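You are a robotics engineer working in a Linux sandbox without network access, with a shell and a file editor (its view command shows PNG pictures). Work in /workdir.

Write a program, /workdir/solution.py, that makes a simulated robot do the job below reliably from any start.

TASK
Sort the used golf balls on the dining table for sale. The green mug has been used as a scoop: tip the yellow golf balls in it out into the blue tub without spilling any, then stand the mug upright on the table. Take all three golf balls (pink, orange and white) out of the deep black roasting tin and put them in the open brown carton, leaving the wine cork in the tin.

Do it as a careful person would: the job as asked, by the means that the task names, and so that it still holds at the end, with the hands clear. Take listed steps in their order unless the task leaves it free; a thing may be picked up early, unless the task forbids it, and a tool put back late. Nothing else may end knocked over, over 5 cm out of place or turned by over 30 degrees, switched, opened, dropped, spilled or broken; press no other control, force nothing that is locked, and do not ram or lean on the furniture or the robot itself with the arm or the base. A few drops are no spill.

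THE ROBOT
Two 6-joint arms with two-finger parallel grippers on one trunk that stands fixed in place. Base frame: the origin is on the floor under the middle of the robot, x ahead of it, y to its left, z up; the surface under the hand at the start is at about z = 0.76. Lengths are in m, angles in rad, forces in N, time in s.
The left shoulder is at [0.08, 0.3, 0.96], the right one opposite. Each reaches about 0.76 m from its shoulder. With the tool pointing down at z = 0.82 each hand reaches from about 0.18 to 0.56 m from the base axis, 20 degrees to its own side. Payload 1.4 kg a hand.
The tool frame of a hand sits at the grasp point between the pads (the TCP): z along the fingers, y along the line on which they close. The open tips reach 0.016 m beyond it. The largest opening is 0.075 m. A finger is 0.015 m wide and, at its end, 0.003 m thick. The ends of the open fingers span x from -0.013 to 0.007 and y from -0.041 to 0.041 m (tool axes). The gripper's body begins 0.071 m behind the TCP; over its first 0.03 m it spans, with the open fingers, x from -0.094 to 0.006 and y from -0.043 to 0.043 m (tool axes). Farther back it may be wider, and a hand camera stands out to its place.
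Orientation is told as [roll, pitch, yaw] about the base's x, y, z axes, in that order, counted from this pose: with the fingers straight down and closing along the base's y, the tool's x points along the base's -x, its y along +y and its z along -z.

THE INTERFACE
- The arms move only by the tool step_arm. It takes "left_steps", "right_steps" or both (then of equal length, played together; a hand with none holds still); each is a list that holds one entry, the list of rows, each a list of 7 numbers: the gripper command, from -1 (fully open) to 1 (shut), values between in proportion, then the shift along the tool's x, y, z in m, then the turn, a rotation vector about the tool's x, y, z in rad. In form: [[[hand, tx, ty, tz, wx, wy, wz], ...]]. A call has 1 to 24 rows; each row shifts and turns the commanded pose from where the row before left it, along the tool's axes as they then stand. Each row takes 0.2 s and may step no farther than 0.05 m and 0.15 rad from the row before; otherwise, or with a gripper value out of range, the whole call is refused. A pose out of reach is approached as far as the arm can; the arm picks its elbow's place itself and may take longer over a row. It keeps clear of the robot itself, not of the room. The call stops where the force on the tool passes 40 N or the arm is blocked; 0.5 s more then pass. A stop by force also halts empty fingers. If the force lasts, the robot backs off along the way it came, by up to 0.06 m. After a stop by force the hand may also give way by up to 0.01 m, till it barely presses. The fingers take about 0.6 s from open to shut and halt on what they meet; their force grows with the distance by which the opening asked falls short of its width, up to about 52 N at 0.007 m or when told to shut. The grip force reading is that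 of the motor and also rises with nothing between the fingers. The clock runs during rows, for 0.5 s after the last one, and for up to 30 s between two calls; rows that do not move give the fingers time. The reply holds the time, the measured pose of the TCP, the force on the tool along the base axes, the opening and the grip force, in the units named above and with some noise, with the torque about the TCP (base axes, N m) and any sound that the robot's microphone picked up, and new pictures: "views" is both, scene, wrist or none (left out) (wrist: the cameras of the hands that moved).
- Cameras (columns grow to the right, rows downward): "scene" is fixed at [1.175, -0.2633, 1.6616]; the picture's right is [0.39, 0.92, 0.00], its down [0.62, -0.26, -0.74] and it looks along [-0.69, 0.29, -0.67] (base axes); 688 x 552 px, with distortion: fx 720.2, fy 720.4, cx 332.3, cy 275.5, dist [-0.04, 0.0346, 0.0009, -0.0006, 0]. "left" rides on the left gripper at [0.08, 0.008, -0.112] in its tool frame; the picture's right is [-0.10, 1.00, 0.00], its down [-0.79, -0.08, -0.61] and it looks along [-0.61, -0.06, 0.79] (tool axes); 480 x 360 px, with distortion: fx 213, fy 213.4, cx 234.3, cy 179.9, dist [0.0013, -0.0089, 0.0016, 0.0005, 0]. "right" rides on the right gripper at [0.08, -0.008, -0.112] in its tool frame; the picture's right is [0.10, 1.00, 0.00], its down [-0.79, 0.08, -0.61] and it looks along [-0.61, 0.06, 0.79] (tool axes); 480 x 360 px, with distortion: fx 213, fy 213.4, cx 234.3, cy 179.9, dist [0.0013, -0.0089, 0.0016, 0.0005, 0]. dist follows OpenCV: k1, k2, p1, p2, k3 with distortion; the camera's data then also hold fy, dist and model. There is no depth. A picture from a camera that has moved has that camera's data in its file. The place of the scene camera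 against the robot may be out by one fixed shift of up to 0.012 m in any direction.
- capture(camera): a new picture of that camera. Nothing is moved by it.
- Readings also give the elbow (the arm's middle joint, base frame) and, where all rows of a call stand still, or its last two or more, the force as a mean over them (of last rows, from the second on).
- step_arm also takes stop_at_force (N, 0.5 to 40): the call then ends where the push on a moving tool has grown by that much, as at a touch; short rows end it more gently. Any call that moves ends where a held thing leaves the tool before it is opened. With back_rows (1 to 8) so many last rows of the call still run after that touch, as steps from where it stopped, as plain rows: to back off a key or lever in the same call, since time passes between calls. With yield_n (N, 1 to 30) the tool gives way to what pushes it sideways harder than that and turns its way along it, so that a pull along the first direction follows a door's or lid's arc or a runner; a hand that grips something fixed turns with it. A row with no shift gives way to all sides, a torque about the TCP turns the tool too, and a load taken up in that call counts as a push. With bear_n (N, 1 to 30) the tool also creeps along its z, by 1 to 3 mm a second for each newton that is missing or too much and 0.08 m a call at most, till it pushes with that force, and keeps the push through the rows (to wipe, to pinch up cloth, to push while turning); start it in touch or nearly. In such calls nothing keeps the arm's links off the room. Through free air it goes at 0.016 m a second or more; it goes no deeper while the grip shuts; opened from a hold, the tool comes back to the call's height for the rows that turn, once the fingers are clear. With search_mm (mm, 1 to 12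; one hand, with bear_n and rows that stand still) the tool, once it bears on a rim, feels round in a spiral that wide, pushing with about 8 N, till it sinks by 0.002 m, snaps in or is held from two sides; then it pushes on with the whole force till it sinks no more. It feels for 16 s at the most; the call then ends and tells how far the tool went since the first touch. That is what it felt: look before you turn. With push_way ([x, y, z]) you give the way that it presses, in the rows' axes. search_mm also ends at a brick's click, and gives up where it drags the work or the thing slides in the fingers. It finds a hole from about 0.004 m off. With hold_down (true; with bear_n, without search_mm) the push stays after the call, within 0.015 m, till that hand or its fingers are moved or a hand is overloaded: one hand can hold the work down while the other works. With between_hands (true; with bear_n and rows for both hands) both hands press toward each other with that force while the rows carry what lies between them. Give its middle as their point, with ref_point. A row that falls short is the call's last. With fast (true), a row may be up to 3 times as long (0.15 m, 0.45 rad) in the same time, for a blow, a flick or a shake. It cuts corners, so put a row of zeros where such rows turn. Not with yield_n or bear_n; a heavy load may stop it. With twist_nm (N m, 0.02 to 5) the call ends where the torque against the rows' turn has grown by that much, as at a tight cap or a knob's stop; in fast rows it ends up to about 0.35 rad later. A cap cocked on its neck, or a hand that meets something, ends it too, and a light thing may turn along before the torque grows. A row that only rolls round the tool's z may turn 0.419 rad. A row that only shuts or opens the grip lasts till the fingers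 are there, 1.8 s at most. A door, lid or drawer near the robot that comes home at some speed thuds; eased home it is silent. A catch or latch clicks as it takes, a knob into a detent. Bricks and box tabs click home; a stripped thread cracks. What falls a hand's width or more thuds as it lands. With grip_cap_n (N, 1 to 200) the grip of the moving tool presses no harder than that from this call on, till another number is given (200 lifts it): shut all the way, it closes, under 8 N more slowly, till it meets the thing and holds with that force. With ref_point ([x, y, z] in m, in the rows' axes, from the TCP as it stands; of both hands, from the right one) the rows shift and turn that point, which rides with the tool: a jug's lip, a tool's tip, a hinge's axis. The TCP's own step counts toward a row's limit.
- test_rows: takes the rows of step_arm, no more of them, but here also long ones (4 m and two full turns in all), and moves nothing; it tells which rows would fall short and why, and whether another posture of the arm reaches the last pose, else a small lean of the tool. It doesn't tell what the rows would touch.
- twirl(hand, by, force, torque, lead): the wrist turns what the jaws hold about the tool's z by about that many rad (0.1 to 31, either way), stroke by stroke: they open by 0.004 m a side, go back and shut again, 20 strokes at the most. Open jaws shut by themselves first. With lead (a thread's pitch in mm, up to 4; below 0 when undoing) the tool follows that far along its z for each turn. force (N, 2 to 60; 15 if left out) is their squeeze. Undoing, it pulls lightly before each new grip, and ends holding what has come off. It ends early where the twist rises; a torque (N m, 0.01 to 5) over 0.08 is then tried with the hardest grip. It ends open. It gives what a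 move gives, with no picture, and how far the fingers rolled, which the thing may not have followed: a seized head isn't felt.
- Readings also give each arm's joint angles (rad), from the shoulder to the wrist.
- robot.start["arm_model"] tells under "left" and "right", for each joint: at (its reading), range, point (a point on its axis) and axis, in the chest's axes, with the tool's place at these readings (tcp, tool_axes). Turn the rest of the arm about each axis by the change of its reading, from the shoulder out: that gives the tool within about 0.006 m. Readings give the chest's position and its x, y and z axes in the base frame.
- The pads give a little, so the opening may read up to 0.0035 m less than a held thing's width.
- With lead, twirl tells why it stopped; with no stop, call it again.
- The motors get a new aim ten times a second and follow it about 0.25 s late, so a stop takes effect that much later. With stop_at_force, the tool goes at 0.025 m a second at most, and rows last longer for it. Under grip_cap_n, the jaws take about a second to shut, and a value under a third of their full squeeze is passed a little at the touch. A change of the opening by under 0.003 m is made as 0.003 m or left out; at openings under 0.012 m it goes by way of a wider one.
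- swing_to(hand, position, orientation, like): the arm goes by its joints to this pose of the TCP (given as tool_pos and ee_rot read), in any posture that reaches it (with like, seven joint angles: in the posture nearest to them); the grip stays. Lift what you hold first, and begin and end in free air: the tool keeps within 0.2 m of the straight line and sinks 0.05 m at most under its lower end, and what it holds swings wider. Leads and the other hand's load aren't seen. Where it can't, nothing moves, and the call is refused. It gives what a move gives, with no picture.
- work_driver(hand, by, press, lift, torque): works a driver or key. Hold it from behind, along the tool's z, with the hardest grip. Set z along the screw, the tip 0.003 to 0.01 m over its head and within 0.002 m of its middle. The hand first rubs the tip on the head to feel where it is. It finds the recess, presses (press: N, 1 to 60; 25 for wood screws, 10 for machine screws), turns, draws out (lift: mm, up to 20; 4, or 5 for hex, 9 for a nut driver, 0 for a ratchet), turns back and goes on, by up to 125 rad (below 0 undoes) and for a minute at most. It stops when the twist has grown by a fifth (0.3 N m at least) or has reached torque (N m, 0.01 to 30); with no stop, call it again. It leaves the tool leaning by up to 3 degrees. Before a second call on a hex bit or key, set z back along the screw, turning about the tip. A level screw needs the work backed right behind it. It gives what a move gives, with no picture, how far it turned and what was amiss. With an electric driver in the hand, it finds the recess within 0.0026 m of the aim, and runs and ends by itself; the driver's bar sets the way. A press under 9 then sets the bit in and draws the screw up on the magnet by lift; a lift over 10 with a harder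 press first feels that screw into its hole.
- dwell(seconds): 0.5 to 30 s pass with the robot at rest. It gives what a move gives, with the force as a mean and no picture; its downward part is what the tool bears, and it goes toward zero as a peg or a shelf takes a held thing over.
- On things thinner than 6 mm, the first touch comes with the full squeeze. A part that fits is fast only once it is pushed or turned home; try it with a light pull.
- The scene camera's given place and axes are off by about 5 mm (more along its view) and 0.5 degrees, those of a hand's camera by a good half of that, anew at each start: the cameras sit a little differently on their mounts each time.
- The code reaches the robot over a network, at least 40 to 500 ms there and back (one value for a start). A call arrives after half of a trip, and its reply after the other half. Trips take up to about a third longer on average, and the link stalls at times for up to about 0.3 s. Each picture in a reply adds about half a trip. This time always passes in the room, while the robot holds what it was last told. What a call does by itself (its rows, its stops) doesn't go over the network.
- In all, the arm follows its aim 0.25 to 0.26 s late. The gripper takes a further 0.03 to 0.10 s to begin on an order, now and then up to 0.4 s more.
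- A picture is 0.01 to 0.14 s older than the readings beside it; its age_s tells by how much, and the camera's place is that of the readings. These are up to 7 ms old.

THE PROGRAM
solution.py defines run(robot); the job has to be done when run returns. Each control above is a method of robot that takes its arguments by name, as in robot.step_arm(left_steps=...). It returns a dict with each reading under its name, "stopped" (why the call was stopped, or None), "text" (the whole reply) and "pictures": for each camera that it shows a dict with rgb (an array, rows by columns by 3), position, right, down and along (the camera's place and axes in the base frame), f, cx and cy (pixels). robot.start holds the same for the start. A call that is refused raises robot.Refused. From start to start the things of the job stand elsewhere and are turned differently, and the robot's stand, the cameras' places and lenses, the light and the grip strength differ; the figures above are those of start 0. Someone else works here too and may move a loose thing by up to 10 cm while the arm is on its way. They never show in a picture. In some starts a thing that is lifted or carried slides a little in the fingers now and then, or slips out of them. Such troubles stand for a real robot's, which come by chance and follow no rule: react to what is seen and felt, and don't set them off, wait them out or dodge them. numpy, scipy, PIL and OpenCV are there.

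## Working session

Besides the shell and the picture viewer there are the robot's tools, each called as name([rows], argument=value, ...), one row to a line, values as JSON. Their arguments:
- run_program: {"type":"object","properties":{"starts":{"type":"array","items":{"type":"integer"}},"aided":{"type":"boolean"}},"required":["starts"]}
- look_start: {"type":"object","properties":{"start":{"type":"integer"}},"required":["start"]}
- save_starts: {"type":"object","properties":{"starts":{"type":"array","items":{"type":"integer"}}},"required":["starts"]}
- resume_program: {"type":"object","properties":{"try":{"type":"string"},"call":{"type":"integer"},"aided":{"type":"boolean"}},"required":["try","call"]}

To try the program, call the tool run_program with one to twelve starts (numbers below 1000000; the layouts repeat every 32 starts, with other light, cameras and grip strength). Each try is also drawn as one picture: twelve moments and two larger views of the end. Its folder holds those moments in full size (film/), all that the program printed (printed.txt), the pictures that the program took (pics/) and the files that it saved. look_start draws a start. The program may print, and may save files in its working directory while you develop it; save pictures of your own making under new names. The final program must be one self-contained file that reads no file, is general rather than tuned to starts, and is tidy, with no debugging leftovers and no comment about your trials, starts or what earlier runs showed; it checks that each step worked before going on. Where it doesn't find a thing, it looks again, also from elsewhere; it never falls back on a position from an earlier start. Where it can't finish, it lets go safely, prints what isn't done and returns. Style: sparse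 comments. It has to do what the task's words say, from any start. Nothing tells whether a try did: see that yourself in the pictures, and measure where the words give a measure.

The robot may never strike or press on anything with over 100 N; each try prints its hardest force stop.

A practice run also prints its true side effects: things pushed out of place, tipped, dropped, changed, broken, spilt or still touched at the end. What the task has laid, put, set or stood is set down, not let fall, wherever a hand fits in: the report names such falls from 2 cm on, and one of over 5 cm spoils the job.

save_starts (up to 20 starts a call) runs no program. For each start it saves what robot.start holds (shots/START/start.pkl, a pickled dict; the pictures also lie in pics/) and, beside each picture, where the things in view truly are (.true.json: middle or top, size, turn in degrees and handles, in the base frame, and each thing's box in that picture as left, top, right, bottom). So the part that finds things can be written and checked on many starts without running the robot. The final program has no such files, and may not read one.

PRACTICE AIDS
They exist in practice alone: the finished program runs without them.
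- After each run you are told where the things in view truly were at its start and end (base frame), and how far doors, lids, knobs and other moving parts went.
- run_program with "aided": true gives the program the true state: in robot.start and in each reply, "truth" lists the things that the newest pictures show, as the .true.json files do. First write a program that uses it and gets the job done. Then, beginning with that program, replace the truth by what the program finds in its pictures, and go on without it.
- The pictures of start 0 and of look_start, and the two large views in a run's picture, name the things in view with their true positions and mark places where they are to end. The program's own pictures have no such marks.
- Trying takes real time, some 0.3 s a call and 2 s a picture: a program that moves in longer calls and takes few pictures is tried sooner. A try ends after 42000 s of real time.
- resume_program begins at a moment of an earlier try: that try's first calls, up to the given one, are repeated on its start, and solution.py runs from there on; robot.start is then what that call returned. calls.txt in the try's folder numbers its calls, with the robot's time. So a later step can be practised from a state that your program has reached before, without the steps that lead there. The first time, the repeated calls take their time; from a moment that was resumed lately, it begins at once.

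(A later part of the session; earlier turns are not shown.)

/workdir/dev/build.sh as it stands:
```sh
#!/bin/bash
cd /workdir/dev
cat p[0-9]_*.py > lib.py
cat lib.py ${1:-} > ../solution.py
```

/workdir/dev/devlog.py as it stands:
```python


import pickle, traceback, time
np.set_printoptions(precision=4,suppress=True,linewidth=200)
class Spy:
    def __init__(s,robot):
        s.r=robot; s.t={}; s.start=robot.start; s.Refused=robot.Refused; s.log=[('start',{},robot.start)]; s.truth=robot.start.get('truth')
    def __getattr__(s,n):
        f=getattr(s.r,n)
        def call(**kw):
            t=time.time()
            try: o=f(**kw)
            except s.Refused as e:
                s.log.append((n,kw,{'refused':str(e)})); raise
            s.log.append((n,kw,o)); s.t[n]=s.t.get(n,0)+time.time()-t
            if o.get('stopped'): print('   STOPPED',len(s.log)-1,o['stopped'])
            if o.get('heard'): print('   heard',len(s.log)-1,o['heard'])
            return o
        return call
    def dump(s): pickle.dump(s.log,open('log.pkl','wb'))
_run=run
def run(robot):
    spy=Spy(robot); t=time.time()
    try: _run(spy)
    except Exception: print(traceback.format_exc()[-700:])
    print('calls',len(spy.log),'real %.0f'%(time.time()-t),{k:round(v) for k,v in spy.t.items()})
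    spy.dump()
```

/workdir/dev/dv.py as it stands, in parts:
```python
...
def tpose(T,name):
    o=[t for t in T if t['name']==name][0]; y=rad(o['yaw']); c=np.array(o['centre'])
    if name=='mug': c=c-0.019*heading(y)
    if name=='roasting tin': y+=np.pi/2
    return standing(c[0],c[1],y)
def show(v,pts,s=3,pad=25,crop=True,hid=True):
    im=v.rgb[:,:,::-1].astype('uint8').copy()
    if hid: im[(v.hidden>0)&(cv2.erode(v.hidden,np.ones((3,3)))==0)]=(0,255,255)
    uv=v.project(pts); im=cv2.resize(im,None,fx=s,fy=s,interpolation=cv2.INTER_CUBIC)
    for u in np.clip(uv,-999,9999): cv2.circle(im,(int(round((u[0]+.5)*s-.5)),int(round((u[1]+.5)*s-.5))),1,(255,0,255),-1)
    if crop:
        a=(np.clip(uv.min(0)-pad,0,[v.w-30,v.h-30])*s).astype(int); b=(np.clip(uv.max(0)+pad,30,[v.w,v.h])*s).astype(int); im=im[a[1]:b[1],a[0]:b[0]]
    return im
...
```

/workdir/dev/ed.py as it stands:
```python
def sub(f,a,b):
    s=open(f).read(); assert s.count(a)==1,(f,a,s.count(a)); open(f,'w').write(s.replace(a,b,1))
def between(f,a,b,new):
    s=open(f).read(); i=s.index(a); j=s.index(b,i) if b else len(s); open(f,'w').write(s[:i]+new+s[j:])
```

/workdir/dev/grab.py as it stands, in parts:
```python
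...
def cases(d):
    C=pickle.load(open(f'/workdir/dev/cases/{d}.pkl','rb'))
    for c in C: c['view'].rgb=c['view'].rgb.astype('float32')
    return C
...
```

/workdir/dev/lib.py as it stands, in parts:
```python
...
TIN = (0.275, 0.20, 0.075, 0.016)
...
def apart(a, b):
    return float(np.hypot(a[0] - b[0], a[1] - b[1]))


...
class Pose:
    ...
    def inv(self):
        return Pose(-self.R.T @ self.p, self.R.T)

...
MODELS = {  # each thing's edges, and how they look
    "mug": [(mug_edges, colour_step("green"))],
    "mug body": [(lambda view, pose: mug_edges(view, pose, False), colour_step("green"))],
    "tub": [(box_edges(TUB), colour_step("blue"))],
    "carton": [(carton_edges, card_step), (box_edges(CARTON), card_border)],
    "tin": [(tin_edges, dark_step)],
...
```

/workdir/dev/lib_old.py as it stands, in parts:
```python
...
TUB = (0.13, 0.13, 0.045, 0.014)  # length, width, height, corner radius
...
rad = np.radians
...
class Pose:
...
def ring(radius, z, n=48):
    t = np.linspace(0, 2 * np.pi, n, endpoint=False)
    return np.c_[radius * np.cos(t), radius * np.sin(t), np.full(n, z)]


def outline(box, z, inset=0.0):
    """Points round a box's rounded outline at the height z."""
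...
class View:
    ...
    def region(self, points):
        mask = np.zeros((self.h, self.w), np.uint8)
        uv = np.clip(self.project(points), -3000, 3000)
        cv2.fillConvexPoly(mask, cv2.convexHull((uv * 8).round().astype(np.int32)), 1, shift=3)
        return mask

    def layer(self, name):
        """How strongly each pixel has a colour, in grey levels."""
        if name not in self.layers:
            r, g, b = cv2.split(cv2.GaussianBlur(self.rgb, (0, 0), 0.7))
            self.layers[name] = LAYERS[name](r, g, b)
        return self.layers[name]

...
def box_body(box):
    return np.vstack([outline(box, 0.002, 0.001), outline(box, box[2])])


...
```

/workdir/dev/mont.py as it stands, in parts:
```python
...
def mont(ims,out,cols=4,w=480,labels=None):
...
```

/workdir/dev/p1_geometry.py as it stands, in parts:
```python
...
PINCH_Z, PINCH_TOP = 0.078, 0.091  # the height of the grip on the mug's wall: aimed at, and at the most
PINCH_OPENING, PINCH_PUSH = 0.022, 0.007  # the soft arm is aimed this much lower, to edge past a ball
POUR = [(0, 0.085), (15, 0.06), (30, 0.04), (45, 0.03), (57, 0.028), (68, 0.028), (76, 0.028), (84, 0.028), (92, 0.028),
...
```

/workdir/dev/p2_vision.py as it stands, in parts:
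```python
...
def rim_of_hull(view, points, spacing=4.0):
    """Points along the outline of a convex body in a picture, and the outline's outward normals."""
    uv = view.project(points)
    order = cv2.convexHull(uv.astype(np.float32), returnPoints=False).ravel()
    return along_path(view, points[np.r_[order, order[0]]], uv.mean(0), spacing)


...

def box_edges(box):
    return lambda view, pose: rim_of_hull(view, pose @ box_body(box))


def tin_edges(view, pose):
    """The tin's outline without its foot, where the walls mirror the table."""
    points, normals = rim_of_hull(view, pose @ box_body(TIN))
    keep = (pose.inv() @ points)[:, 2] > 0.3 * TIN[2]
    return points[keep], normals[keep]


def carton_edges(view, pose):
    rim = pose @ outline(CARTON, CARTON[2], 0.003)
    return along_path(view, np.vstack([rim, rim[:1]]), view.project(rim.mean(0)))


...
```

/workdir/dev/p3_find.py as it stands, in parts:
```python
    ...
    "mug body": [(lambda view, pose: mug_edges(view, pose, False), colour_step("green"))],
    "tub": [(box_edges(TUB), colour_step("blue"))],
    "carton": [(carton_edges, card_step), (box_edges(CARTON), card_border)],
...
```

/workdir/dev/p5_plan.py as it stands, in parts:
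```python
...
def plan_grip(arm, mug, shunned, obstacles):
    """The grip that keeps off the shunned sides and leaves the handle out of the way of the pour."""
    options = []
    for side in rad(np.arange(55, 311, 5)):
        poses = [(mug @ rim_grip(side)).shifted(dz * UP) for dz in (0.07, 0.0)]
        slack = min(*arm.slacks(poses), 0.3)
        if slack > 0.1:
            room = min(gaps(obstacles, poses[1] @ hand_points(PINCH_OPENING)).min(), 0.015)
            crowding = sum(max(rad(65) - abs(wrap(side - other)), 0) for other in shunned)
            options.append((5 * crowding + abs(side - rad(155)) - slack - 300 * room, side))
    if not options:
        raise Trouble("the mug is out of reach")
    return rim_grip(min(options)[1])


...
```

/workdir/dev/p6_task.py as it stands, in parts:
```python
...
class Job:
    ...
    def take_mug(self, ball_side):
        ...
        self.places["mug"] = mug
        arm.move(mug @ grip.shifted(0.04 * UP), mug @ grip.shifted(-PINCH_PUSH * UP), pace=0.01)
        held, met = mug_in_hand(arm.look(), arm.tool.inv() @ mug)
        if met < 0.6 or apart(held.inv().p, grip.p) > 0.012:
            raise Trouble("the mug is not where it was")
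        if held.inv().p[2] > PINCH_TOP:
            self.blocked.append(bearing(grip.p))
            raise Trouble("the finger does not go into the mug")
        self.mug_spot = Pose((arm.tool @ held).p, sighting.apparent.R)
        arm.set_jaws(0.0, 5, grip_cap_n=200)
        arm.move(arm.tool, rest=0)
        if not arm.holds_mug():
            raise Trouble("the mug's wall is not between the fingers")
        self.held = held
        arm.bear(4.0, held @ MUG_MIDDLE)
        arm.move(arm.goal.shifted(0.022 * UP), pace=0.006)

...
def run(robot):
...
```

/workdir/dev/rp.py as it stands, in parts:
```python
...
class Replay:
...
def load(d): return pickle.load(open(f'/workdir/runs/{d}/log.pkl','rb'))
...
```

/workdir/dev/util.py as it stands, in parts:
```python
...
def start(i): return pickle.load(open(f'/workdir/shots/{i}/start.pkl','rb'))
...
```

View /workdir/dev/m.png

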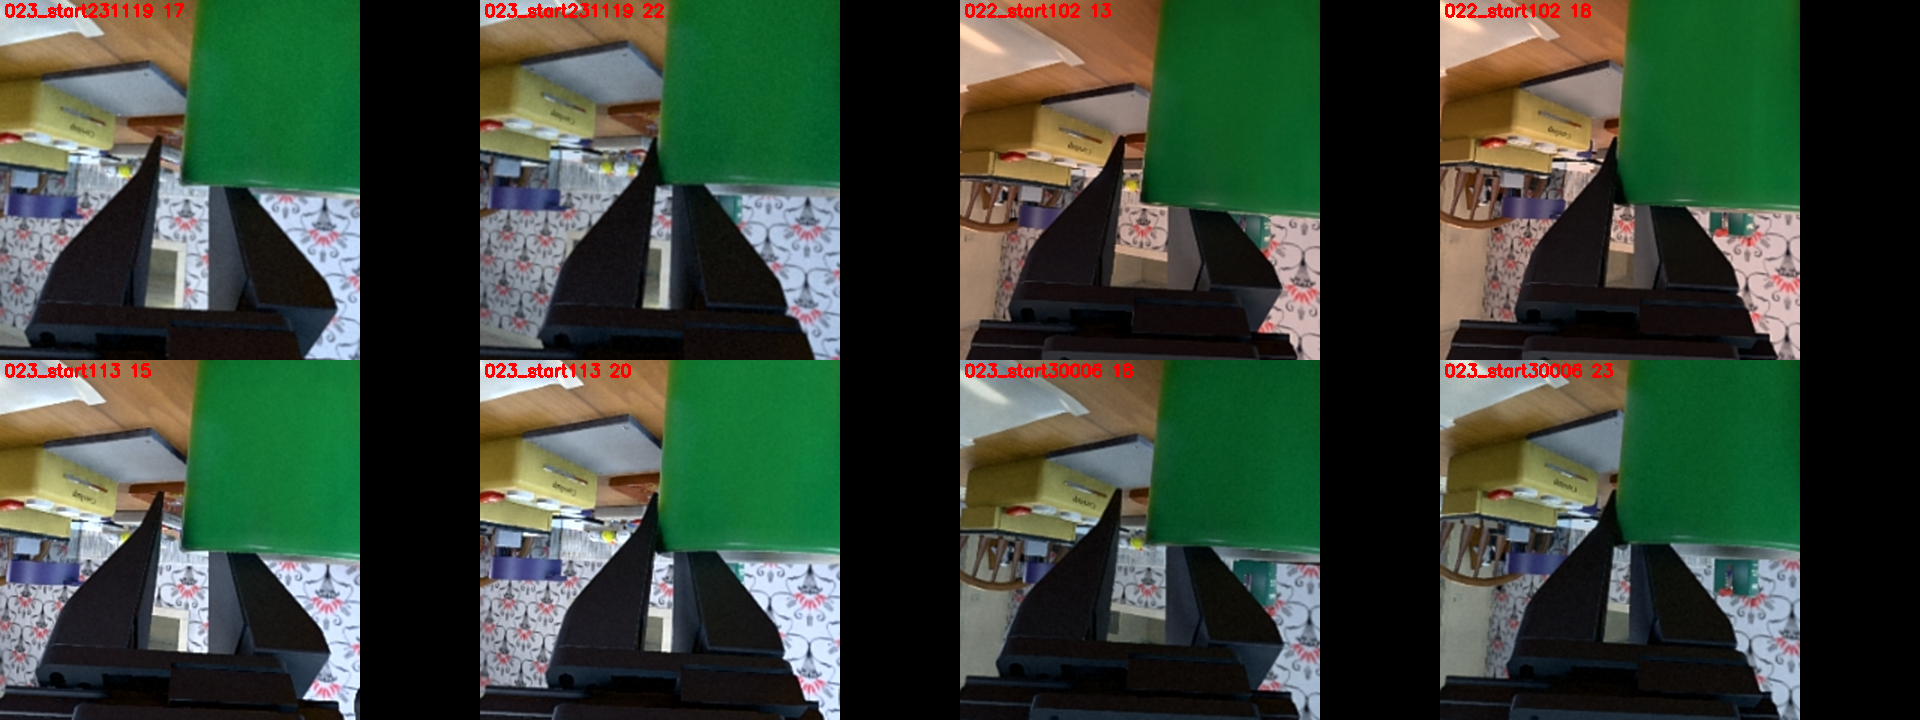

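```bash
cd /workdir/dev; sed -i 's/^PINCH_OPENING, PINCH_PUSH = 0.022/PINCH_OPENING, PINCH_PUSH = 0.029/' p1_geometry.py; ./build.sh x.py
```

```text
(no output)
```

run_program(starts=[30006,231119,113], aided=true)

```text
start 30006: the program ran to its end; ended at 34 s after 23 calls; force stops 0; side effects: mug is still touched; picture: runs/024_start30006/film.png
truly, at the start (base frame, m): mug middle [0.59, -0.206, 0.807], turned -175.0 degrees; clean-ball tub middle [0.597, 0.019, 0.782], turned 9.0 degrees; muddy golf ball middle [0.609, -0.192, 0.788], turned -71.0 degrees; golf ball middle [0.606, -0.218, 0.822], turned 26.0 degrees; dining table top [0.539, 0.04, 0.76], turned -85.0 degrees; muddy golf ball middle [0.451, 0.233, 0.785], turned -85.0 degrees; sale carton middle [0.472, -0.046, 0.782], turned -85.0 degrees; muddy golf ball middle [0.59, 0.246, 0.785], turned -85.0 degrees; muddy golf ball middle [0.52, 0.24, 0.785], turned -85.0 degrees; roasting tin middle [0.517, 0.239, 0.797], turned -85.0 degrees; wine cork middle [0.636, 0.185, 0.786], turned -85.0 degrees; monoxide detector test button middle [0.682, 0.341, 0.797], slid to -0.0 (shut 0.0, open 0.003); monoxide detector middle [0.711, 0.373, 0.777], turned -85.0 degrees; battery tester middle [0.717, 0.227, 0.777], turned -85.0 degrees; monoxide detector battery flap middle [0.738, 0.376, 0.798], turned to -0.0 degrees (shut 0.0, open 120.0); battery tester contact slider middle [0.739, 0.194, 0.801], slid to 0.0 (shut 0.0, open 0.01)
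truly, at the end (base frame, m): mug middle [0.592, -0.21, 0.826], turned -172.0 degrees; clean-ball tub middle [0.597, 0.019, 0.782], turned 9.0 degrees; dining table top [0.539, 0.04, 0.76], turned -85.0 degrees; muddy golf ball middle [0.451, 0.233, 0.785], turned -85.0 degrees; sale carton middle [0.472, -0.046, 0.782], turned -85.0 degrees; muddy golf ball middle [0.59, 0.246, 0.785], turned -85.0 degrees; muddy golf ball middle [0.52, 0.24, 0.785], turned -85.0 degrees; food pouch middle [0.787, -0.248, 0.767]; label printer balls button middle [0.83, -0.104, 0.812], slid to -0.0 (shut 0.0, open 0.003); label printer wine button middle [0.827, -0.068, 0.812], slid to -0.0 (shut 0.0, open 0.003); label printer power switch middle [0.863, -0.109, 0.814], turned to -9.0 degrees (shut -9.0, open 9.0); label printer freezer button middle [0.823, -0.032, 0.812], slid to -0.0 (shut 0.0, open 0.003); twenty pence coin middle [0.726, 0.029, 0.765], turned 140.0 degrees; label printer middle [0.823, -0.068, 0.797], turned -85.0 degrees; twenty pence coin middle [0.756, 0.031, 0.765], turned 140.0 degrees; ten pence coin middle [0.723, 0.058, 0.765], turned 157.0 degrees
truly, parts that move: monoxide detector test button slides from 0 (shut) to 3 (open) mm: -0 at the start, -0 to -0 on the way, -0 at the end; monoxide detector battery flap turns from 0 (shut) to 120 (open) degrees: -0 at the start, -0 to -0 on the way, -0 at the end; battery tester contact slider slides from 0 (shut) to 10 (open) mm: 0 at the start, 0 to 0 on the way, 0 at the end; vacuum sealer start button slides from 0 (shut) to 3 (open) mm: -0 at the start, -0 to -0 on the way, -0 at the end; label printer balls button slides from 0 (shut) to 3 (open) mm: -0 at the start, -0 to -0 on the way, -0 at the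 end; label printer wine button slides from 0 (shut) to 3 (open) mm: -0 at the start, -0 to -0 on the way, -0 at the end; label printer freezer button slides from 0 (shut) to 3 (open) mm: -0 at the start, -0 to -0 on the way, -0 at the end; label printer power switch turns from -9 (shut) to 9 (open) degrees: -9 at the start, -9 to -9 on the way, -9 at the end
w 29.4 side 154 z 83.5 lean 44 met 0.88 F [-1.6, 0.0, 2.9]
w 7.6 side 156 z 81.7 lean 43 met 0.86 F [-9.1, 1.6, -6.1]
calls 24 real 75 {'step_arm': 56, 'capture': 13}

start 231119: the program ran to its end; ended at 35 s after 20 calls; force stops 0; side effects: mug is still touched; picture: runs/024_start231119/film.png
truly, at the start (base frame, m): mug middle [0.548, -0.333, 0.807], turned 176.0 degrees; clean-ball tub middle [0.595, -0.151, 0.782], turned -89.0 degrees; muddy golf ball middle [0.57, -0.322, 0.788], turned -81.0 degrees; golf ball middle [0.562, -0.347, 0.822], turned 16.0 degrees; dining table top [0.54, -0.081, 0.76], turned -94.0 degrees; muddy golf ball middle [0.486, 0.124, 0.785], turned -94.0 degrees; sale carton middle [0.459, -0.155, 0.782], turned -94.0 degrees; muddy golf ball middle [0.626, 0.113, 0.785], turned -94.0 degrees; muddy golf ball middle [0.556, 0.118, 0.785], turned -94.0 degrees; roasting tin middle [0.553, 0.118, 0.797], turned -94.0 degrees; monoxide detector test button middle [0.732, 0.191, 0.797], slid to -0.0 (shut 0.0, open 0.003); wine cork middle [0.661, 0.045, 0.786], turned -94.0 degrees; muddy golf ball middle [0.758, 0.359, 0.784], turned -9.0 degrees; monoxide detector middle [0.767, 0.217, 0.777], turned -94.0 degrees; vacuum sealer start button middle [0.676, -0.684, 0.882], slid to -0.0 (shut 0.0, open 0.003); vacuum sealer stop button middle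 [0.671, -0.743, 0.882], slid to -0.0 (shut 0.0, open 0.003)
truly, at the end (base frame, m): mug middle [0.543, -0.342, 0.824], turned -175.0 degrees; clean-ball tub middle [0.595, -0.151, 0.782], turned -89.0 degrees; golf ball middle [0.565, -0.354, 0.839], turned 153.0 degrees; dining table top [0.54, -0.081, 0.76], turned -94.0 degrees; muddy golf ball middle [0.486, 0.124, 0.785], turned -94.0 degrees; sale carton middle [0.459, -0.155, 0.782], turned -94.0 degrees; muddy golf ball middle [0.626, 0.113, 0.785], turned -94.0 degrees; muddy golf ball middle [0.556, 0.118, 0.785], turned -94.0 degrees; food pouch middle [0.735, -0.407, 0.767]; label printer balls button middle [0.802, -0.273, 0.812], slid to -0.0 (shut 0.0, open 0.003); label printer wine button middle [0.805, -0.237, 0.812], slid to -0.0 (shut 0.0, open 0.003); label printer power switch middle [0.834, -0.284, 0.814], turned to -9.0 degrees (shut -9.0, open 9.0); label printer freezer button middle [0.808, -0.201, 0.812], slid to -0.0 (shut 0.0, open 0.003); twenty pence coin middle [0.722, -0.125, 0.765], turned 130.0 degrees; label printer middle [0.801, -0.237, 0.797], turned -94.0 degrees; twenty pence coin middle [0.752, -0.127, 0.765], turned 130.0 degrees
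truly, parts that move: monoxide detector test button slides from 0 (shut) to 3 (open) mm: -0 at the start, -0 to -0 on the way, -0 at the end; vacuum sealer start button slides from 0 (shut) to 3 (open) mm: -0 at the start, -0 to -0 on the way, -0 at the end; vacuum sealer stop button slides from 0 (shut) to 3 (open) mm: -0 at the start, -0 to -0 on the way, -0 at the end; label printer balls button slides from 0 (shut) to 3 (open) mm: -0 at the start, -0 to -0 on the way, -0 at the end; label printer wine button slides from 0 (shut) to 3 (open) mm: -0 at the start, -0 to -0 on the way, -0 at the end; label printer power switch turns from -9 (shut) to 9 (open) degrees: -9 at the start, -9 to -9 on the way, -9 at the end; label printer freezer button slides from 0 (shut) to 3 (open) mm: -0 at the start, -0 to -0 on the way, -0 at the end; label printer roll cover turns from 0 (shut) to 100 (open) degrees: -0 at the start, -0 to -0 on the way, -0 at the end
w 28.6 side 164 z 83.8 lean 46 met 0.88 F [3.7, -1.1, 4.6]
w 8.0 side 168 z 80.5 lean 44 met 0.85 F [3.1, -1.3, -5.4]
calls 21 real 78 {'step_arm': 58, 'capture': 12}

start 113: the program ran to its end; ended at 39 s after 20 calls; force stops 0; side effects: mug is still touched; picture: runs/024_start113/film.png
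truly, at the start (base frame, m): mug middle [0.524, -0.192, 0.807], turned -177.0 degrees; clean-ball tub middle [0.549, -0.037, 0.782], turned 95.0 degrees; muddy golf ball middle [0.544, -0.179, 0.788], turned -74.0 degrees; golf ball middle [0.539, -0.204, 0.822], turned 23.0 degrees; dining table top [0.484, 0.056, 0.76], turned -87.0 degrees; muddy golf ball middle [0.404, 0.253, 0.785], turned -87.0 degrees; sale carton middle [0.399, 0.036, 0.782], turned -87.0 degrees; muddy golf ball middle [0.544, 0.26, 0.785], turned -87.0 degrees; muddy golf ball middle [0.474, 0.256, 0.785], turned -87.0 degrees; roasting tin middle [0.471, 0.256, 0.797], turned -87.0 degrees; wine cork middle [0.587, 0.197, 0.786], turned -87.0 degrees; monoxide detector test button middle [0.64, 0.35, 0.797], slid to -0.0 (shut 0.0, open 0.003); monoxide detector middle [0.671, 0.381, 0.777], turned -87.0 degrees; battery tester middle [0.671, 0.235, 0.777], turned -87.0 degrees; battery tester contact slider middle [0.69, 0.201, 0.801], slid to 0.0 (shut 0.0, open 0.01); monoxide detector battery flap middle [0.698, 0.382, 0.798], turned to -0.0 degrees (shut 0.0, open 120.0)
truly, at the end (base frame, m): mug middle [0.525, -0.199, 0.82], turned -170.0 degrees; clean-ball tub middle [0.549, -0.037, 0.782], turned 95.0 degrees; muddy golf ball middle [0.539, -0.183, 0.801], turned -59.0 degrees; golf ball middle [0.541, -0.21, 0.834], turned 40.0 degrees; dining table top [0.484, 0.056, 0.76], turned -87.0 degrees; muddy golf ball middle [0.404, 0.253, 0.785], turned -87.0 degrees; sale carton middle [0.399, 0.036, 0.782], turned -87.0 degrees; muddy golf ball middle [0.544, 0.26, 0.785], turned -87.0 degrees; muddy golf ball middle [0.474, 0.256, 0.785], turned -87.0 degrees; food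 pouch middle [0.719, -0.242, 0.767]; label printer balls button middle [0.769, -0.101, 0.812], slid to -0.0 (shut 0.0, open 0.003); label printer wine button middle [0.767, -0.065, 0.812], slid to -0.0 (shut 0.0, open 0.003); label printer power switch middle [0.801, -0.107, 0.814], turned to -9.0 degrees (shut -9.0, open 9.0); label printer freezer button middle [0.765, -0.029, 0.812], slid to -0.0 (shut 0.0, open 0.003); twenty pence coin middle [0.671, 0.036, 0.765], turned 137.0 degrees; label printer middle [0.763, -0.065, 0.797], turned -87.0 degrees
truly, parts that move: monoxide detector test button slides from 0 (shut) to 3 (open) mm: -0 at the start, -0 to -0 on the way, -0 at the end; battery tester contact slider slides from 0 (shut) to 10 (open) mm: 0 at the start, 0 to 0 on the way, 0 at the end; monoxide detector battery flap turns from 0 (shut) to 120 (open) degrees: -0 at the start, -0 to -0 on the way, -0 at the end; vacuum sealer start button slides from 0 (shut) to 3 (open) mm: -0 at the start, -0 to -0 on the way, -0 at the end; vacuum sealer stop button slides from 0 (shut) to 3 (open) mm: -0 at the start, -0 to -0 on the way, -0 at the end; label printer wine button slides from 0 (shut) to 3 (open) mm: -0 at the start, -0 to -0 on the way, -0 at the end; label printer freezer button slides from 0 (shut) to 3 (open) mm: -0 at the start, -0 to -0 on the way, -0 at the end; label printer balls button slides from 0 (shut) to 3 (open) mm: -0 at the start, -0 to -0 on the way, -0 at the end
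w 29.6 side 160 z 83.0 lean 44 met 0.89 F [0.0, 0.0, 4.3]
w 8.4 side 164 z 82.5 lean 43 met 0.85 F [0.5, -0.3, -6.6]
calls 21 real 83 {'step_arm': 58, 'capture': 17}
```

```bash
cd /workdir/dev; python3 - <<'E'
from ed import *
sub('p5_plan.py','rad(155)','rad(149)')
sub('p6_task.py','self.mug_spot = Pose((arm.tool @ held).p','self.mug_spot = self.mug_spot or Pose((arm.tool @ held).p')
E
./build.sh devlog.py
cat > t51.py <<'E'
import sys,importlib
import lib_old; sys.modules['lib']=lib_old
from rp import *
ims=[];labs=[];cases=[]
for d in sys.argv[1:]:
    log=load(d); r=Replay(log); f=lib.tub_stays; mc=lib.mug_contents
    def h(view,tub):
        blue = (view.layer("blue") > 0.5 * view.layer("light") + 15) & (view.region(tub @ ring(0.2, 0.02)) > view.hidden)
        inside = view.region(tub @ np.vstack([outline(TUB, z, -0.012) for z in (0.0, TUB[2])]))
        s=(blue>inside).sum()/inside.sum()
        print(d,r.i,'%.3f'%s,'blue in %.2f'%((blue&(inside>0)).sum()/inside.sum()),((tub.p-tpose(r.start['truth'],'clean-ball tub').p)*1e3).round())
        if s>.01:
            v=copy.copy(view); v.rgb=v.rgb.copy(); v.rgb[blue>inside]=(255,0,0)
            ims.append(show(v,tub@box_body(TUB),3,50)); labs.append(f'{d} {r.i}')
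        return f(view,tub)
    def g(view,mug): cases.append((d,r.i,view,mug,r.truth)); return mc(view,mug)
    lib.tub_stays=h; lib.mug_contents=g
    def stop(s): raise Done
    lib.Job.change_hands=stop
    try: lib.run(r)
    except Done: pass
    lib.tub_stays=f; lib.mug_contents=mc
mont(ims[:9],'m.png',3,500,labs)
pickle.dump([(d,i,dict(v.__dict__,layers={},tool=(v.tool.p,v.tool.R)),(m.p,m.R),T) for d,i,v,m,T in cases],open('cases/contents.pkl','wb'))
E
time python3 t51.py $(ls ../runs | grep ^021)
```

```text
021_start102 20 0.000 blue in 0.12 [  8. -11.  -2.]
021_start102 26 0.000 blue in 0.03 [  8. -11.  -2.]
021_start109 20 0.000 blue in 0.13 [21.  8. -2.]
021_start109 24 0.003 blue in 0.02 [21.  8. -2.]
021_start112 24 0.000 blue in 0.61 [13. 13. -1.]
021_start112 30 0.000 blue in 0.26 [13. 13. -1.]
021_start113 24 0.000 blue in 0.64 [-5. -6. -3.]
021_start113 29 0.000 blue in 0.28 [-5. -6. -3.]
021_start14 20 0.000 blue in 0.67 [ 9. 17.  2.]
021_start14 24 0.000 blue in 0.49 [ 9. 17.  2.]
021_start15 23 0.000 blue in 0.54 [-17.   1.  -2.]
021_start15 28 0.000 blue in 0.17 [-17.   1.  -2.]
021_start194816 24 0.000 blue in 0.34 [-19.  22.   0.]
021_start194816 28 0.000 blue in 0.10 [-19.  22.   0.]
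021_start231119 25 0.000 blue in 0.00 [11.  6. -2.]
021_start231119 30 0.000 blue in 0.09 [11.  6. -2.]
021_start29 21 0.018 blue in 0.50 [ 8. -1. -1.]
021_start29 25 0.017 blue in 0.13 [ 8. -1. -1.]
021_start30006 23 0.000 blue in 0.21 [-8. 29. -5.]
the mug has slid too far down
021_start30006 56 0.000 blue in 0.22 [-5. 29. -6.]
021_start30006 62 0.026 blue in 0.07 [-5. 29. -6.]
the tub is not where it was
021_start30006 94 0.000 blue in 0.29 [-4. 29. -5.]
the mug has slid too far down
021_start30006 125 0.000 blue in 0.22 [-6. 30. -7.]
021_start30006 130 0.017 blue in 0.09 [-6. 30. -7.]
021_start400002 28 0.007 blue in 0.66 [  5. -12.   1.]
021_start400002 32 0.008 blue in 0.61 [  5. -12.   1.]
021_start70001 25 0.000 blue in 0.59 [-8. 14. -1.]
021_start70001 30 0.000 blue in 0.50 [-8. 14. -1.]
real	1m44.550s
user	1m42.123s
sys	0m0.853s
```

View /workdir/dev/m.png

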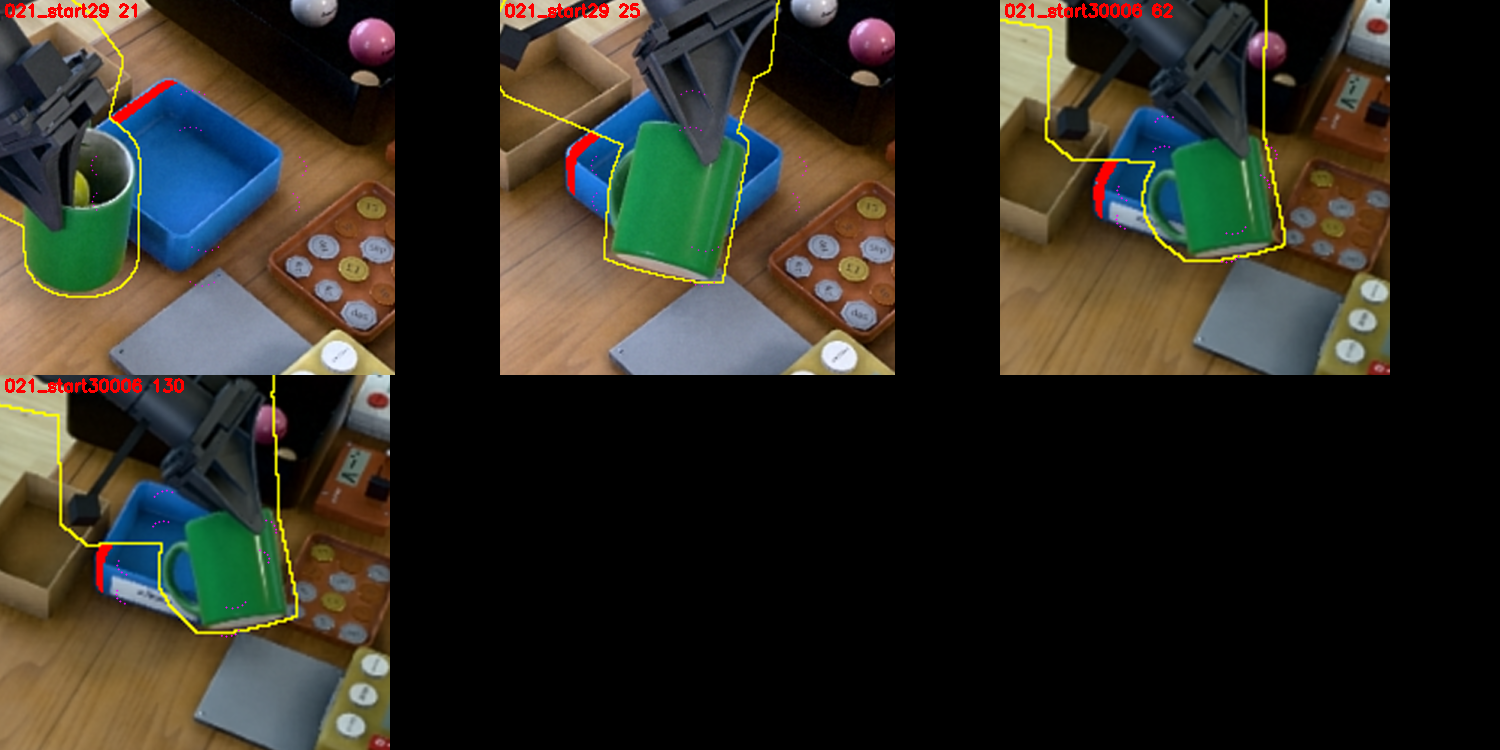

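```bash
cd /workdir/dev; ALL=1 python3 rp.py 021_start29 021_start30006 2>&1 | grep -v "^[0-9]* \(orange\|white\|pink\)" | cut -c1-170 | head -80
```

```text
## 021_start29
0 mug err [-15. -11.   0.] 1.1 met 0.89 seen 1.00 lean [ 0. -0.]
0 tub err [-12.  -8.   2.] -0.9 met 0.89 seen 1.00 lean [-0. -0.]
0 carton err [-17. -10.   1.] -0.5 met 0.85 seen 1.00 lean [-0. -0.]
0 tin err [-18.  -2.   0.] -0.4 met 0.90 seen 0.74 lean [-0. -0.]
0 refit mug err [-16.  -8.   0.] 0.4 met 0.88 seen 1.00 lean [ 0. -0.]
0 refit tub err [-14.  -7.  -0.] -0.6 met 1.00 seen 1.00 lean [0. 0.]
0 refit carton err [-15.  -9.   0.] -0.3 met 0.85 seen 1.00 lean [ 0. -0.]
0 refit tin err [-13.  -7.   0.] -1.0 met 0.94 seen 0.76 lean [-0. -0.]
4 refit mug err [-17.  -8.   0.] 0.3 met 0.87 seen 1.00 lean [ 0. -0.]
4 refit tub err [-14.  -8.  -0.] -0.6 met 1.00 seen 1.00 lean [0. 0.]
4 refit carton err [-15.  -9.   0.] -0.2 met 0.87 seen 1.00 lean [ 0. -0.]
4 refit tin err [-13.  -8.   0.] -0.5 met 0.93 seen 1.00 lean [ 0. -0.]
4 locate [-15.  -9.   4.] [ 2.5 -1.9  3.4]
4 right learn [-0.5 -2.   1.8 -2.2 -2.3 -3.2] [  1.  -1.   0. -15.  -8.] res [0]
4 refit tub err [-13.  -4.  -3.] -0.8 met 0.78 seen 0.88 lean [ 0.4 -0.1]
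7 refit mug err [-16.  -8.   0.] 0.4 met 0.87 seen 1.00 lean [ 0. -0.]
7 refit tub err [-14.  -7.  -0.] -0.6 met 1.00 seen 1.00 lean [0. 0.]
7 refit carton err [-15.  -9.  -0.] -0.2 met 0.84 seen 0.82 lean [0. 0.]
7 refit tin err [-13.  -8.   0.] -0.4 met 0.93 seen 0.77 lean [-0. -0.]
7 locate [-6. -2. -6.] [-0.1 -0.8  0.2]
7 right learn [-0.4 -0.5  0.5 -2.8 -2.3 -3.3] [  4.   0.  -2. -21. -12.] res [2, 2]
7 refit tub err [ 8. -1. -1.] -0.9 met 0.69 seen 1.00 lean [ 0.4 -1.8]
7 tub err [ 8. -1. -1.] -0.9 met 0.69 seen 1.00 lean [ 0.3 -1.8]
9 refit mug err [-15. -10.  -2.] -1.5 met 0.95 seen 1.00 lean [-0.   0.7]
9 contents 70.0
diverged at 12 capture step_arm
## 021_start30006
0 mug err [-26.  18.   0.] 0.2 met 0.91 seen 1.00 lean [-0. -0.]
0 tub err [-26.  28.   0.] -2.7 met 0.67 seen 1.00 lean [-0. -0.]
0 carton err [-29.  21.   1.] 0.5 met 0.88 seen 1.00 lean [-0. -0.]
0 tin err [-34.  40.   0.] -0.3 met 0.84 seen 0.70 lean [-0. -0.]
0 refit mug err [-27.  24.  -0.] -0.2 met 0.94 seen 1.00 lean [ 0. -0.]
0 refit tub err [-27.  24.   0.] -0.6 met 0.81 seen 1.00 lean [-0. -0.]
0 refit carton err [-27.  22.  -0.] 0.4 met 0.95 seen 1.00 lean [0. 0.]
0 refit tin err [-27.  29.  -0.] -0.4 met 1.00 seen 0.73 lean [ 0. -0.]
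4 refit mug err [-27.  23.  -0.] -0.3 met 0.94 seen 1.00 lean [0. 0.]
4 refit tub err [-27.  24.   0.] -0.5 met 0.81 seen 1.00 lean [-0. -0.]
4 refit carton err [-27.  22.  -0.] 0.4 met 0.95 seen 1.00 lean [-0.  0.]
4 refit tin err [-27.  28.   0.] -0.0 met 1.00 seen 1.00 lean [-0. -0.]
4 locate [-19.  20.   1.] [-0.7  1.4  2.3]
4 right learn [ 0.3  0.7 -1.   1.5 -0.4 -1.9] [ -1.  -0.  -0. -17.  18.] res [1]
4 refit tub err [-10.  39.  -6.] 1.0 met 0.74 seen 0.81 lean [ 0.3 -1.1]
4 tub err [-8. 40. -7.] 0.9 met 0.70 seen 0.81 lean [ 0.3 -1.2]
7 refit mug err [-27.  24.  -0.] -0.1 met 0.94 seen 1.00 lean [ 0. -0.]
7 refit tub err [-27.  24.   0.] -0.4 met 0.81 seen 1.00 lean [-0. -0.]
7 refit carton err [-27.  22.  -0.] 0.5 met 0.93 seen 0.80 lean [0. 0.]
7 refit tin at [0.491 0.267 0.76 ] met 1.00 seen 0.62 lean [ 0. -0.]
7 locate [-2. -0.  2.] [-0.7 -0.  -0.1]
7 right learn [ 0.2  0.3 -0.2  0.9 -0.4 -2.1] [ -2.   0.  -1. -19.  18.] res [1, 2]
7 refit tub err [-8. 29. -5.] 0.2 met 0.82 seen 1.00 lean [-1.2 -1.9]
9 refit mug err [-23.  22.  -3.] 0.3 met 0.91 seen 1.00 lean [0.4 0.2]
9 contents 59.99999999999999
11 fit mug err [-24.  15.   0.] -0.2 met 0.82 seen 0.65 lean [-2.   0.2]
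14 fit mug err [-24.  15.   1.] -0.8 met 0.87 seen 0.67 lean [-1.9  0.5]
16 in hand met 0.87 tcp in mug [-33.8  18.3  87.1] side 152 tilt 3.2 z 0.6 d [-1.7  1.8  2.5] [ 1.7 -3.1  2.4]
diverged at 17 step_arm step_arm
```

```bash
cd /workdir/dev; cat > t52.py <<'E'
from rp import *
ims=[];labs=[];cases=[]
for d in sys.argv[1:]:
    log=load(d); r=Replay(log); f=lib.fit_again; last={}
    def h(view,name,pose):
        s=f(view,name,pose)
        if name=='tub' and view.tool is not None:
            print(d,r.i,((s.pose.p-pose.p)*1e3).round(),'app',((s.apparent.p-pose.p)*1e3).round(),'met %.2f'%s.met,np.degrees(s.lean).round(1))
            cases.append((d,r.i,view,pose))
            if apart(s.pose.p,pose.p)>.01: ims.append(show(view,MODELS['tub'][0][0](view,s.apparent)[0],3,40)); labs.append(f'{d} {r.i}')
        return s
    lib.fit_again=h
    def stop(*a): raise Done
    lib.mug_contents=stop
    try: lib.run(r)
    except Done: pass
    lib.fit_again=f
mont(ims[:9],'m.png',3,500,labs)
for c in cases: c[2].layers={}
pickle.dump(cases,open('cases/tubs.pkl','wb'))
E
time python3 t52.py $(ls ../runs | grep ^02[01])
```

```text
020_start10 4 [ 2. 16. -1.] app [ 2. 16. -1.] met 0.86 [-0. -0.]
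020_start10 7 [-1. 16. -7.] app [ 6. 10. -6.] met 0.93 [2.  2.2]
020_start113 4 [ 3.  0. -1.] app [ 2.  1. -2.] met 1.00 [-0.1 -0.3]
020_start113 7 [ 3.  0. -2.] app [ 1.  2. -2.] met 0.90 [-0.5 -0.5]
020_start70106 4 [ 4.  1. -1.] app [ 2.  1. -3.] met 0.95 [-0.  -0.6]
020_start70106 7 [2. 0. 0.] app [ 1.  0. -0.] met 0.93 [ 0.1 -0.3]
021_start102 4 [ 9. -3. -1.] app [ 3.  1. -4.] met 0.96 [-0.8 -1.4]
021_start102 7 [10. -3. -2.] app [ 3.  1. -4.] met 0.88 [-1.2 -2. ]
021_start109 4 [ 2. -0. -1.] app [-0.  1. -2.] met 0.80 [-0.2 -0.5]
021_start109 7 [15. -3. -1.] app [10. -1. -2.] met 0.69 [-0.8 -1.4]
021_start112 4 [12.  2. -3.] app [ 7.  3. -5.] met 0.85 [-0.1 -1. ]
021_start112 7 [15.  1. -0.] app [ 9.  2. -2.] met 0.70 [-0.3 -1.8]
021_start113 4 [ 3.  1. -2.] app [ 2.  1. -3.] met 1.00 [-0.2 -0.3]
021_start113 7 [ 3.  0. -2.] app [ 1.  2. -3.] met 0.90 [-0.5 -0.5]
021_start14 4 [1. 0. 2.] app [-1.  0.  1.] met 0.81 [ 0.1 -0.5]
021_start14 7 [12.  0.  2.] app [7. 0. 1.] met 0.70 [-0.  -1.5]
021_start15 4 [23.  0. -1.] app [22.  0. -2.] met 0.70 [-0.  -0.1]
021_start15 7 [-1.  1. -2.] app [ 1. -1. -2.] met 0.70 [0.4 0.5]
021_start194816 4 [ 3. -1.  0.] app [-1.  1. -0.] met 1.00 [-0.5 -0.7]
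021_start194816 7 [ 2. -1.  0.] app [-1.  1. -0.] met 0.96 [-0.8 -1. ]
021_start231119 4 [24.  1. -1.] app [22.  0. -2.] met 0.70 [ 0.1 -0.3]
021_start231119 7 [ 1. -0. -2.] app [ 0. -1. -2.] met 0.72 [ 0.2 -0. ]
021_start29 4 [ 1.  3. -3.] app [ 1.  1. -4.] met 0.78 [ 0.4 -0.1]
021_start29 7 [22.  7. -1.] app [17.  6. -3.] met 0.69 [ 0.4 -1.8]
021_start30006 4 [17. 14. -6.] app [ 11.  13. -11.] met 0.74 [ 0.3 -1.1]
021_start30006 7 [19.  4. -6.] app [14.  8. -7.] met 0.82 [-1.2 -1.9]
021_start400002 4 [ 7.  4. -1.] app [ 4.  2. -4.] met 0.74 [ 0.4 -0.5]
021_start400002 7 [18.  2.  1.] app [12.  0. -2.] met 0.69 [ 0.5 -1.9]
021_start70001 4 [ 2. -0.  0.] app [-0.  1. -0.] met 1.00 [-0.2 -0.4]
021_start70001 7 [ 2.  1. -1.] app [-0.  2. -1.] met 0.89 [-0.4 -0.5]
real	1m33.174s
user	1m31.244s
sys	0m0.595s
```

View /workdir/dev/m.png

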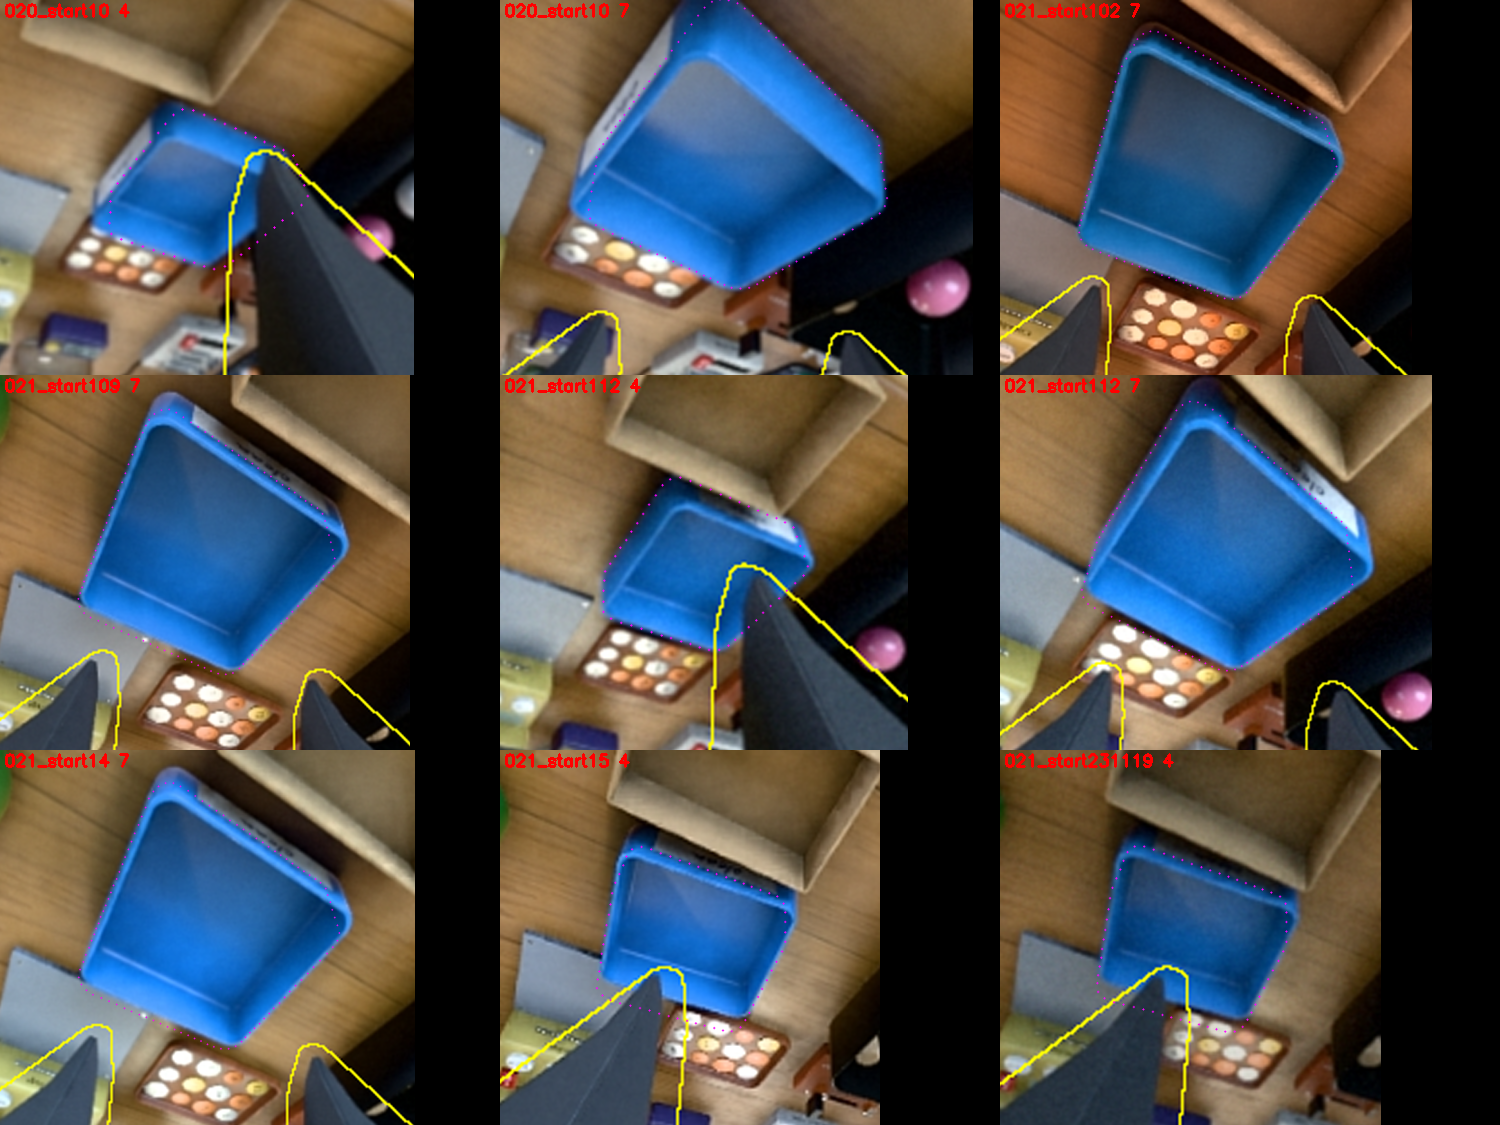

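```bash
cd /workdir/dev; python3 - <<'E'
from ed import *
between('p2_vision.py','def box_edges(box):','def carton_edges','''def box_edges(box, above=0.0):
    """A box's outline above a share of its height; lower down, labels and mirroring walls may blur it."""
    def edges(view, pose):
        points, normals = rim_of_hull(view, pose @ box_body(box))
        keep = (pose.inv() @ points)[:, 2] > above * box[2]
        return points[keep], normals[keep]
    return edges


''')
sub('p3_find.py','box_edges(TUB)','box_edges(TUB, 0.3)')
sub('p3_find.py','tin_edges','box_edges(TIN, 0.3)')
E
./build.sh devlog.py; cat t32.py | head -30; (LOOSE=1 python3 t52.py $(ls ../runs | grep ^02[01]) > t52.out 2>&1 &) ; python3 t32.py tub | tail -20; sleep 20; cat t52.out
```

```text
from rp import *
from multiprocessing import Pool
K=sys.argv[1:]
def one(s):
    st=start(s); j=Job(Fake(st)); v=j.overview(st['pictures']['scene']); T=true(s); out=[]
    for k in K:
        t=FINDERS[k](v); t2=fit_again(v,k,tpose(T,NAMES[k]))
        if not t: out.append(f'{k} missing (true {t2.met:.2f} {t2.seen:.2f})'); continue
        e=apart(t.pose.p,t2.pose.p)*1e3
        if e>6 or t.met<.65: out.append(f'{k} {e:.0f} met {t.met:.2f} {t.seen:.2f} (true {t2.met:.2f} {t2.seen:.2f})')
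    return s,out
cv2.setNumThreads(1)
with Pool(2) as p:
    for s,o in p.imap(one,sorted(map(int,os.listdir('../shots')))):
        if o: print(s,o)
```

```bash
cd /workdir/dev; sleep 45; cat t52.out
```

```text
(no output)
```

```bash
cd /workdir/dev; sleep 20; cat t52.out; pgrep -af t52
```

```text
020_start10 4 [-5. -2.  1.] app [-4. -1.  2.] met 1.00 [-0.2  0.1]
020_start10 7 [-1. -0.  1.] app [-0. -0.  1.] met 0.98 [0.1 0. ]
020_start113 4 [-3. -2.  1.] app [-2. -1.  2.] met 1.00 [-0.1  0.2]
020_start113 7 [-2.  1. -1.] app [-1.  1. -1.] met 1.00 [0.1 0.5]
020_start70106 4 [-2.  1.  0.] app [-2.  0.  0.] met 1.00 [0.1 0.1]
020_start70106 7 [0. 1. 0.] app [ 1. -0.  0.] met 1.00 [0.3 0.2]
021_start102 4 [ 1.  3. -4.] app [ 1.  3. -5.] met 1.00 [-0.1 -0.1]
021_start102 7 [ 3.  3. -3.] app [ 2.  2. -3.] met 1.00 [ 0.3 -0.1]
021_start109 4 [ 2.  2. -3.] app [ 0.  2. -4.] met 1.00 [-0.1 -0.3]
021_start109 7 [ 3.  3. -2.] app [ 2.  2. -2.] met 1.00 [ 0.4 -0.1]
021_start112 4 [-4. -2.  2.] app [-3. -2.  2.] met 1.00 [-0.1  0.2]
021_start112 7 [-9. -1.  3.] app [-6. -1.  3.] met 1.00 [-0.1  0.9]
021_start113 4 [-3. -2.  1.] app [-2. -1.  2.] met 1.00 [-0.3  0.2]
021_start113 7 [-2.  2. -2.] app [-0.  1. -1.] met 1.00 [0.  0.5]
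021_start14 4 [-2.  1.  1.] app [-1. -1.  1.] met 1.00 [0.5 0.1]
021_start14 7 [-2.  2.  2.] app [-1. -0.  2.] met 1.00 [0.6 0.1]
021_start15 4 [ 1.  0. -2.] app [ 1.  1. -2.] met 1.00 [-0.1 -0.1]
021_start15 7 [ 0.  1. -3.] app [ 2. -0. -2.] met 1.00 [0.4 0.4]
021_start194816 4 [-5. -4.  3.] app [-6. -3.  4.] met 1.00 [-0.2 -0. ]
021_start194816 7 [-3. -2.  1.] app [-3. -0.  2.] met 1.00 [-0.5 -0.1]
021_start231119 4 [ 1. -0. -1.] app [ 1.  1. -1.] met 1.00 [-0.2 -0. ]
021_start231119 7 [ 0.  2. -3.] app [ 1.  0. -3.] met 1.00 [0.4 0.3]
021_start29 4 [-3. -0. -2.] app [-4. -1. -2.] met 1.00 [ 0.1 -0. ]
021_start29 7 [-3.  3. -0.] app [-2.  2. -0.] met 1.00 [0.1 0.4]
021_start30006 4 [-2. -1.  1.] app [-1. -1.  1.] met 1.00 [-0.   0.1]
021_start30006 7 [-2. -1. -1.] app [-1. -0. -0.] met 1.00 [-0.2  0.6]
021_start400002 4 [-4. -1.  2.] app [-3. -1.  2.] met 1.00 [0.1 0.2]
021_start400002 7 [-4.  1.  2.] app [-3. -1.  2.] met 1.00 [0.5 0.2]
021_start70001 4 [-4. -2. -0.] app [-4. -1.  1.] met 1.00 [-0.2  0.1]
021_start70001 7 [-4.  1. -0.] app [-3.  1. -0.] met 1.00 [0.  0.3]
Traceback (most recent call last):
  File "/workdir/dev/t52.py", line 18, in <module>
    mont(ims[:9],'m.png',3,500,labs)
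    ~~~~^^^^^^^^^^^^^^^^^^^^^^^^^^^^
  File "/workdir/dev/mont.py", line 11, in mont
    cv2.imwrite(out,np.vstack([np.hstack(T[i:i+cols]) for i in range(0,len(T),cols)]))
                    ~~~~~~~~~^^^^^^^^^^^^^^^^^^^^^^^^^^^^^^^^^^^^^^^^^^^^^^^^^^^^^^^^
ValueError: need at least one array to concatenate
```

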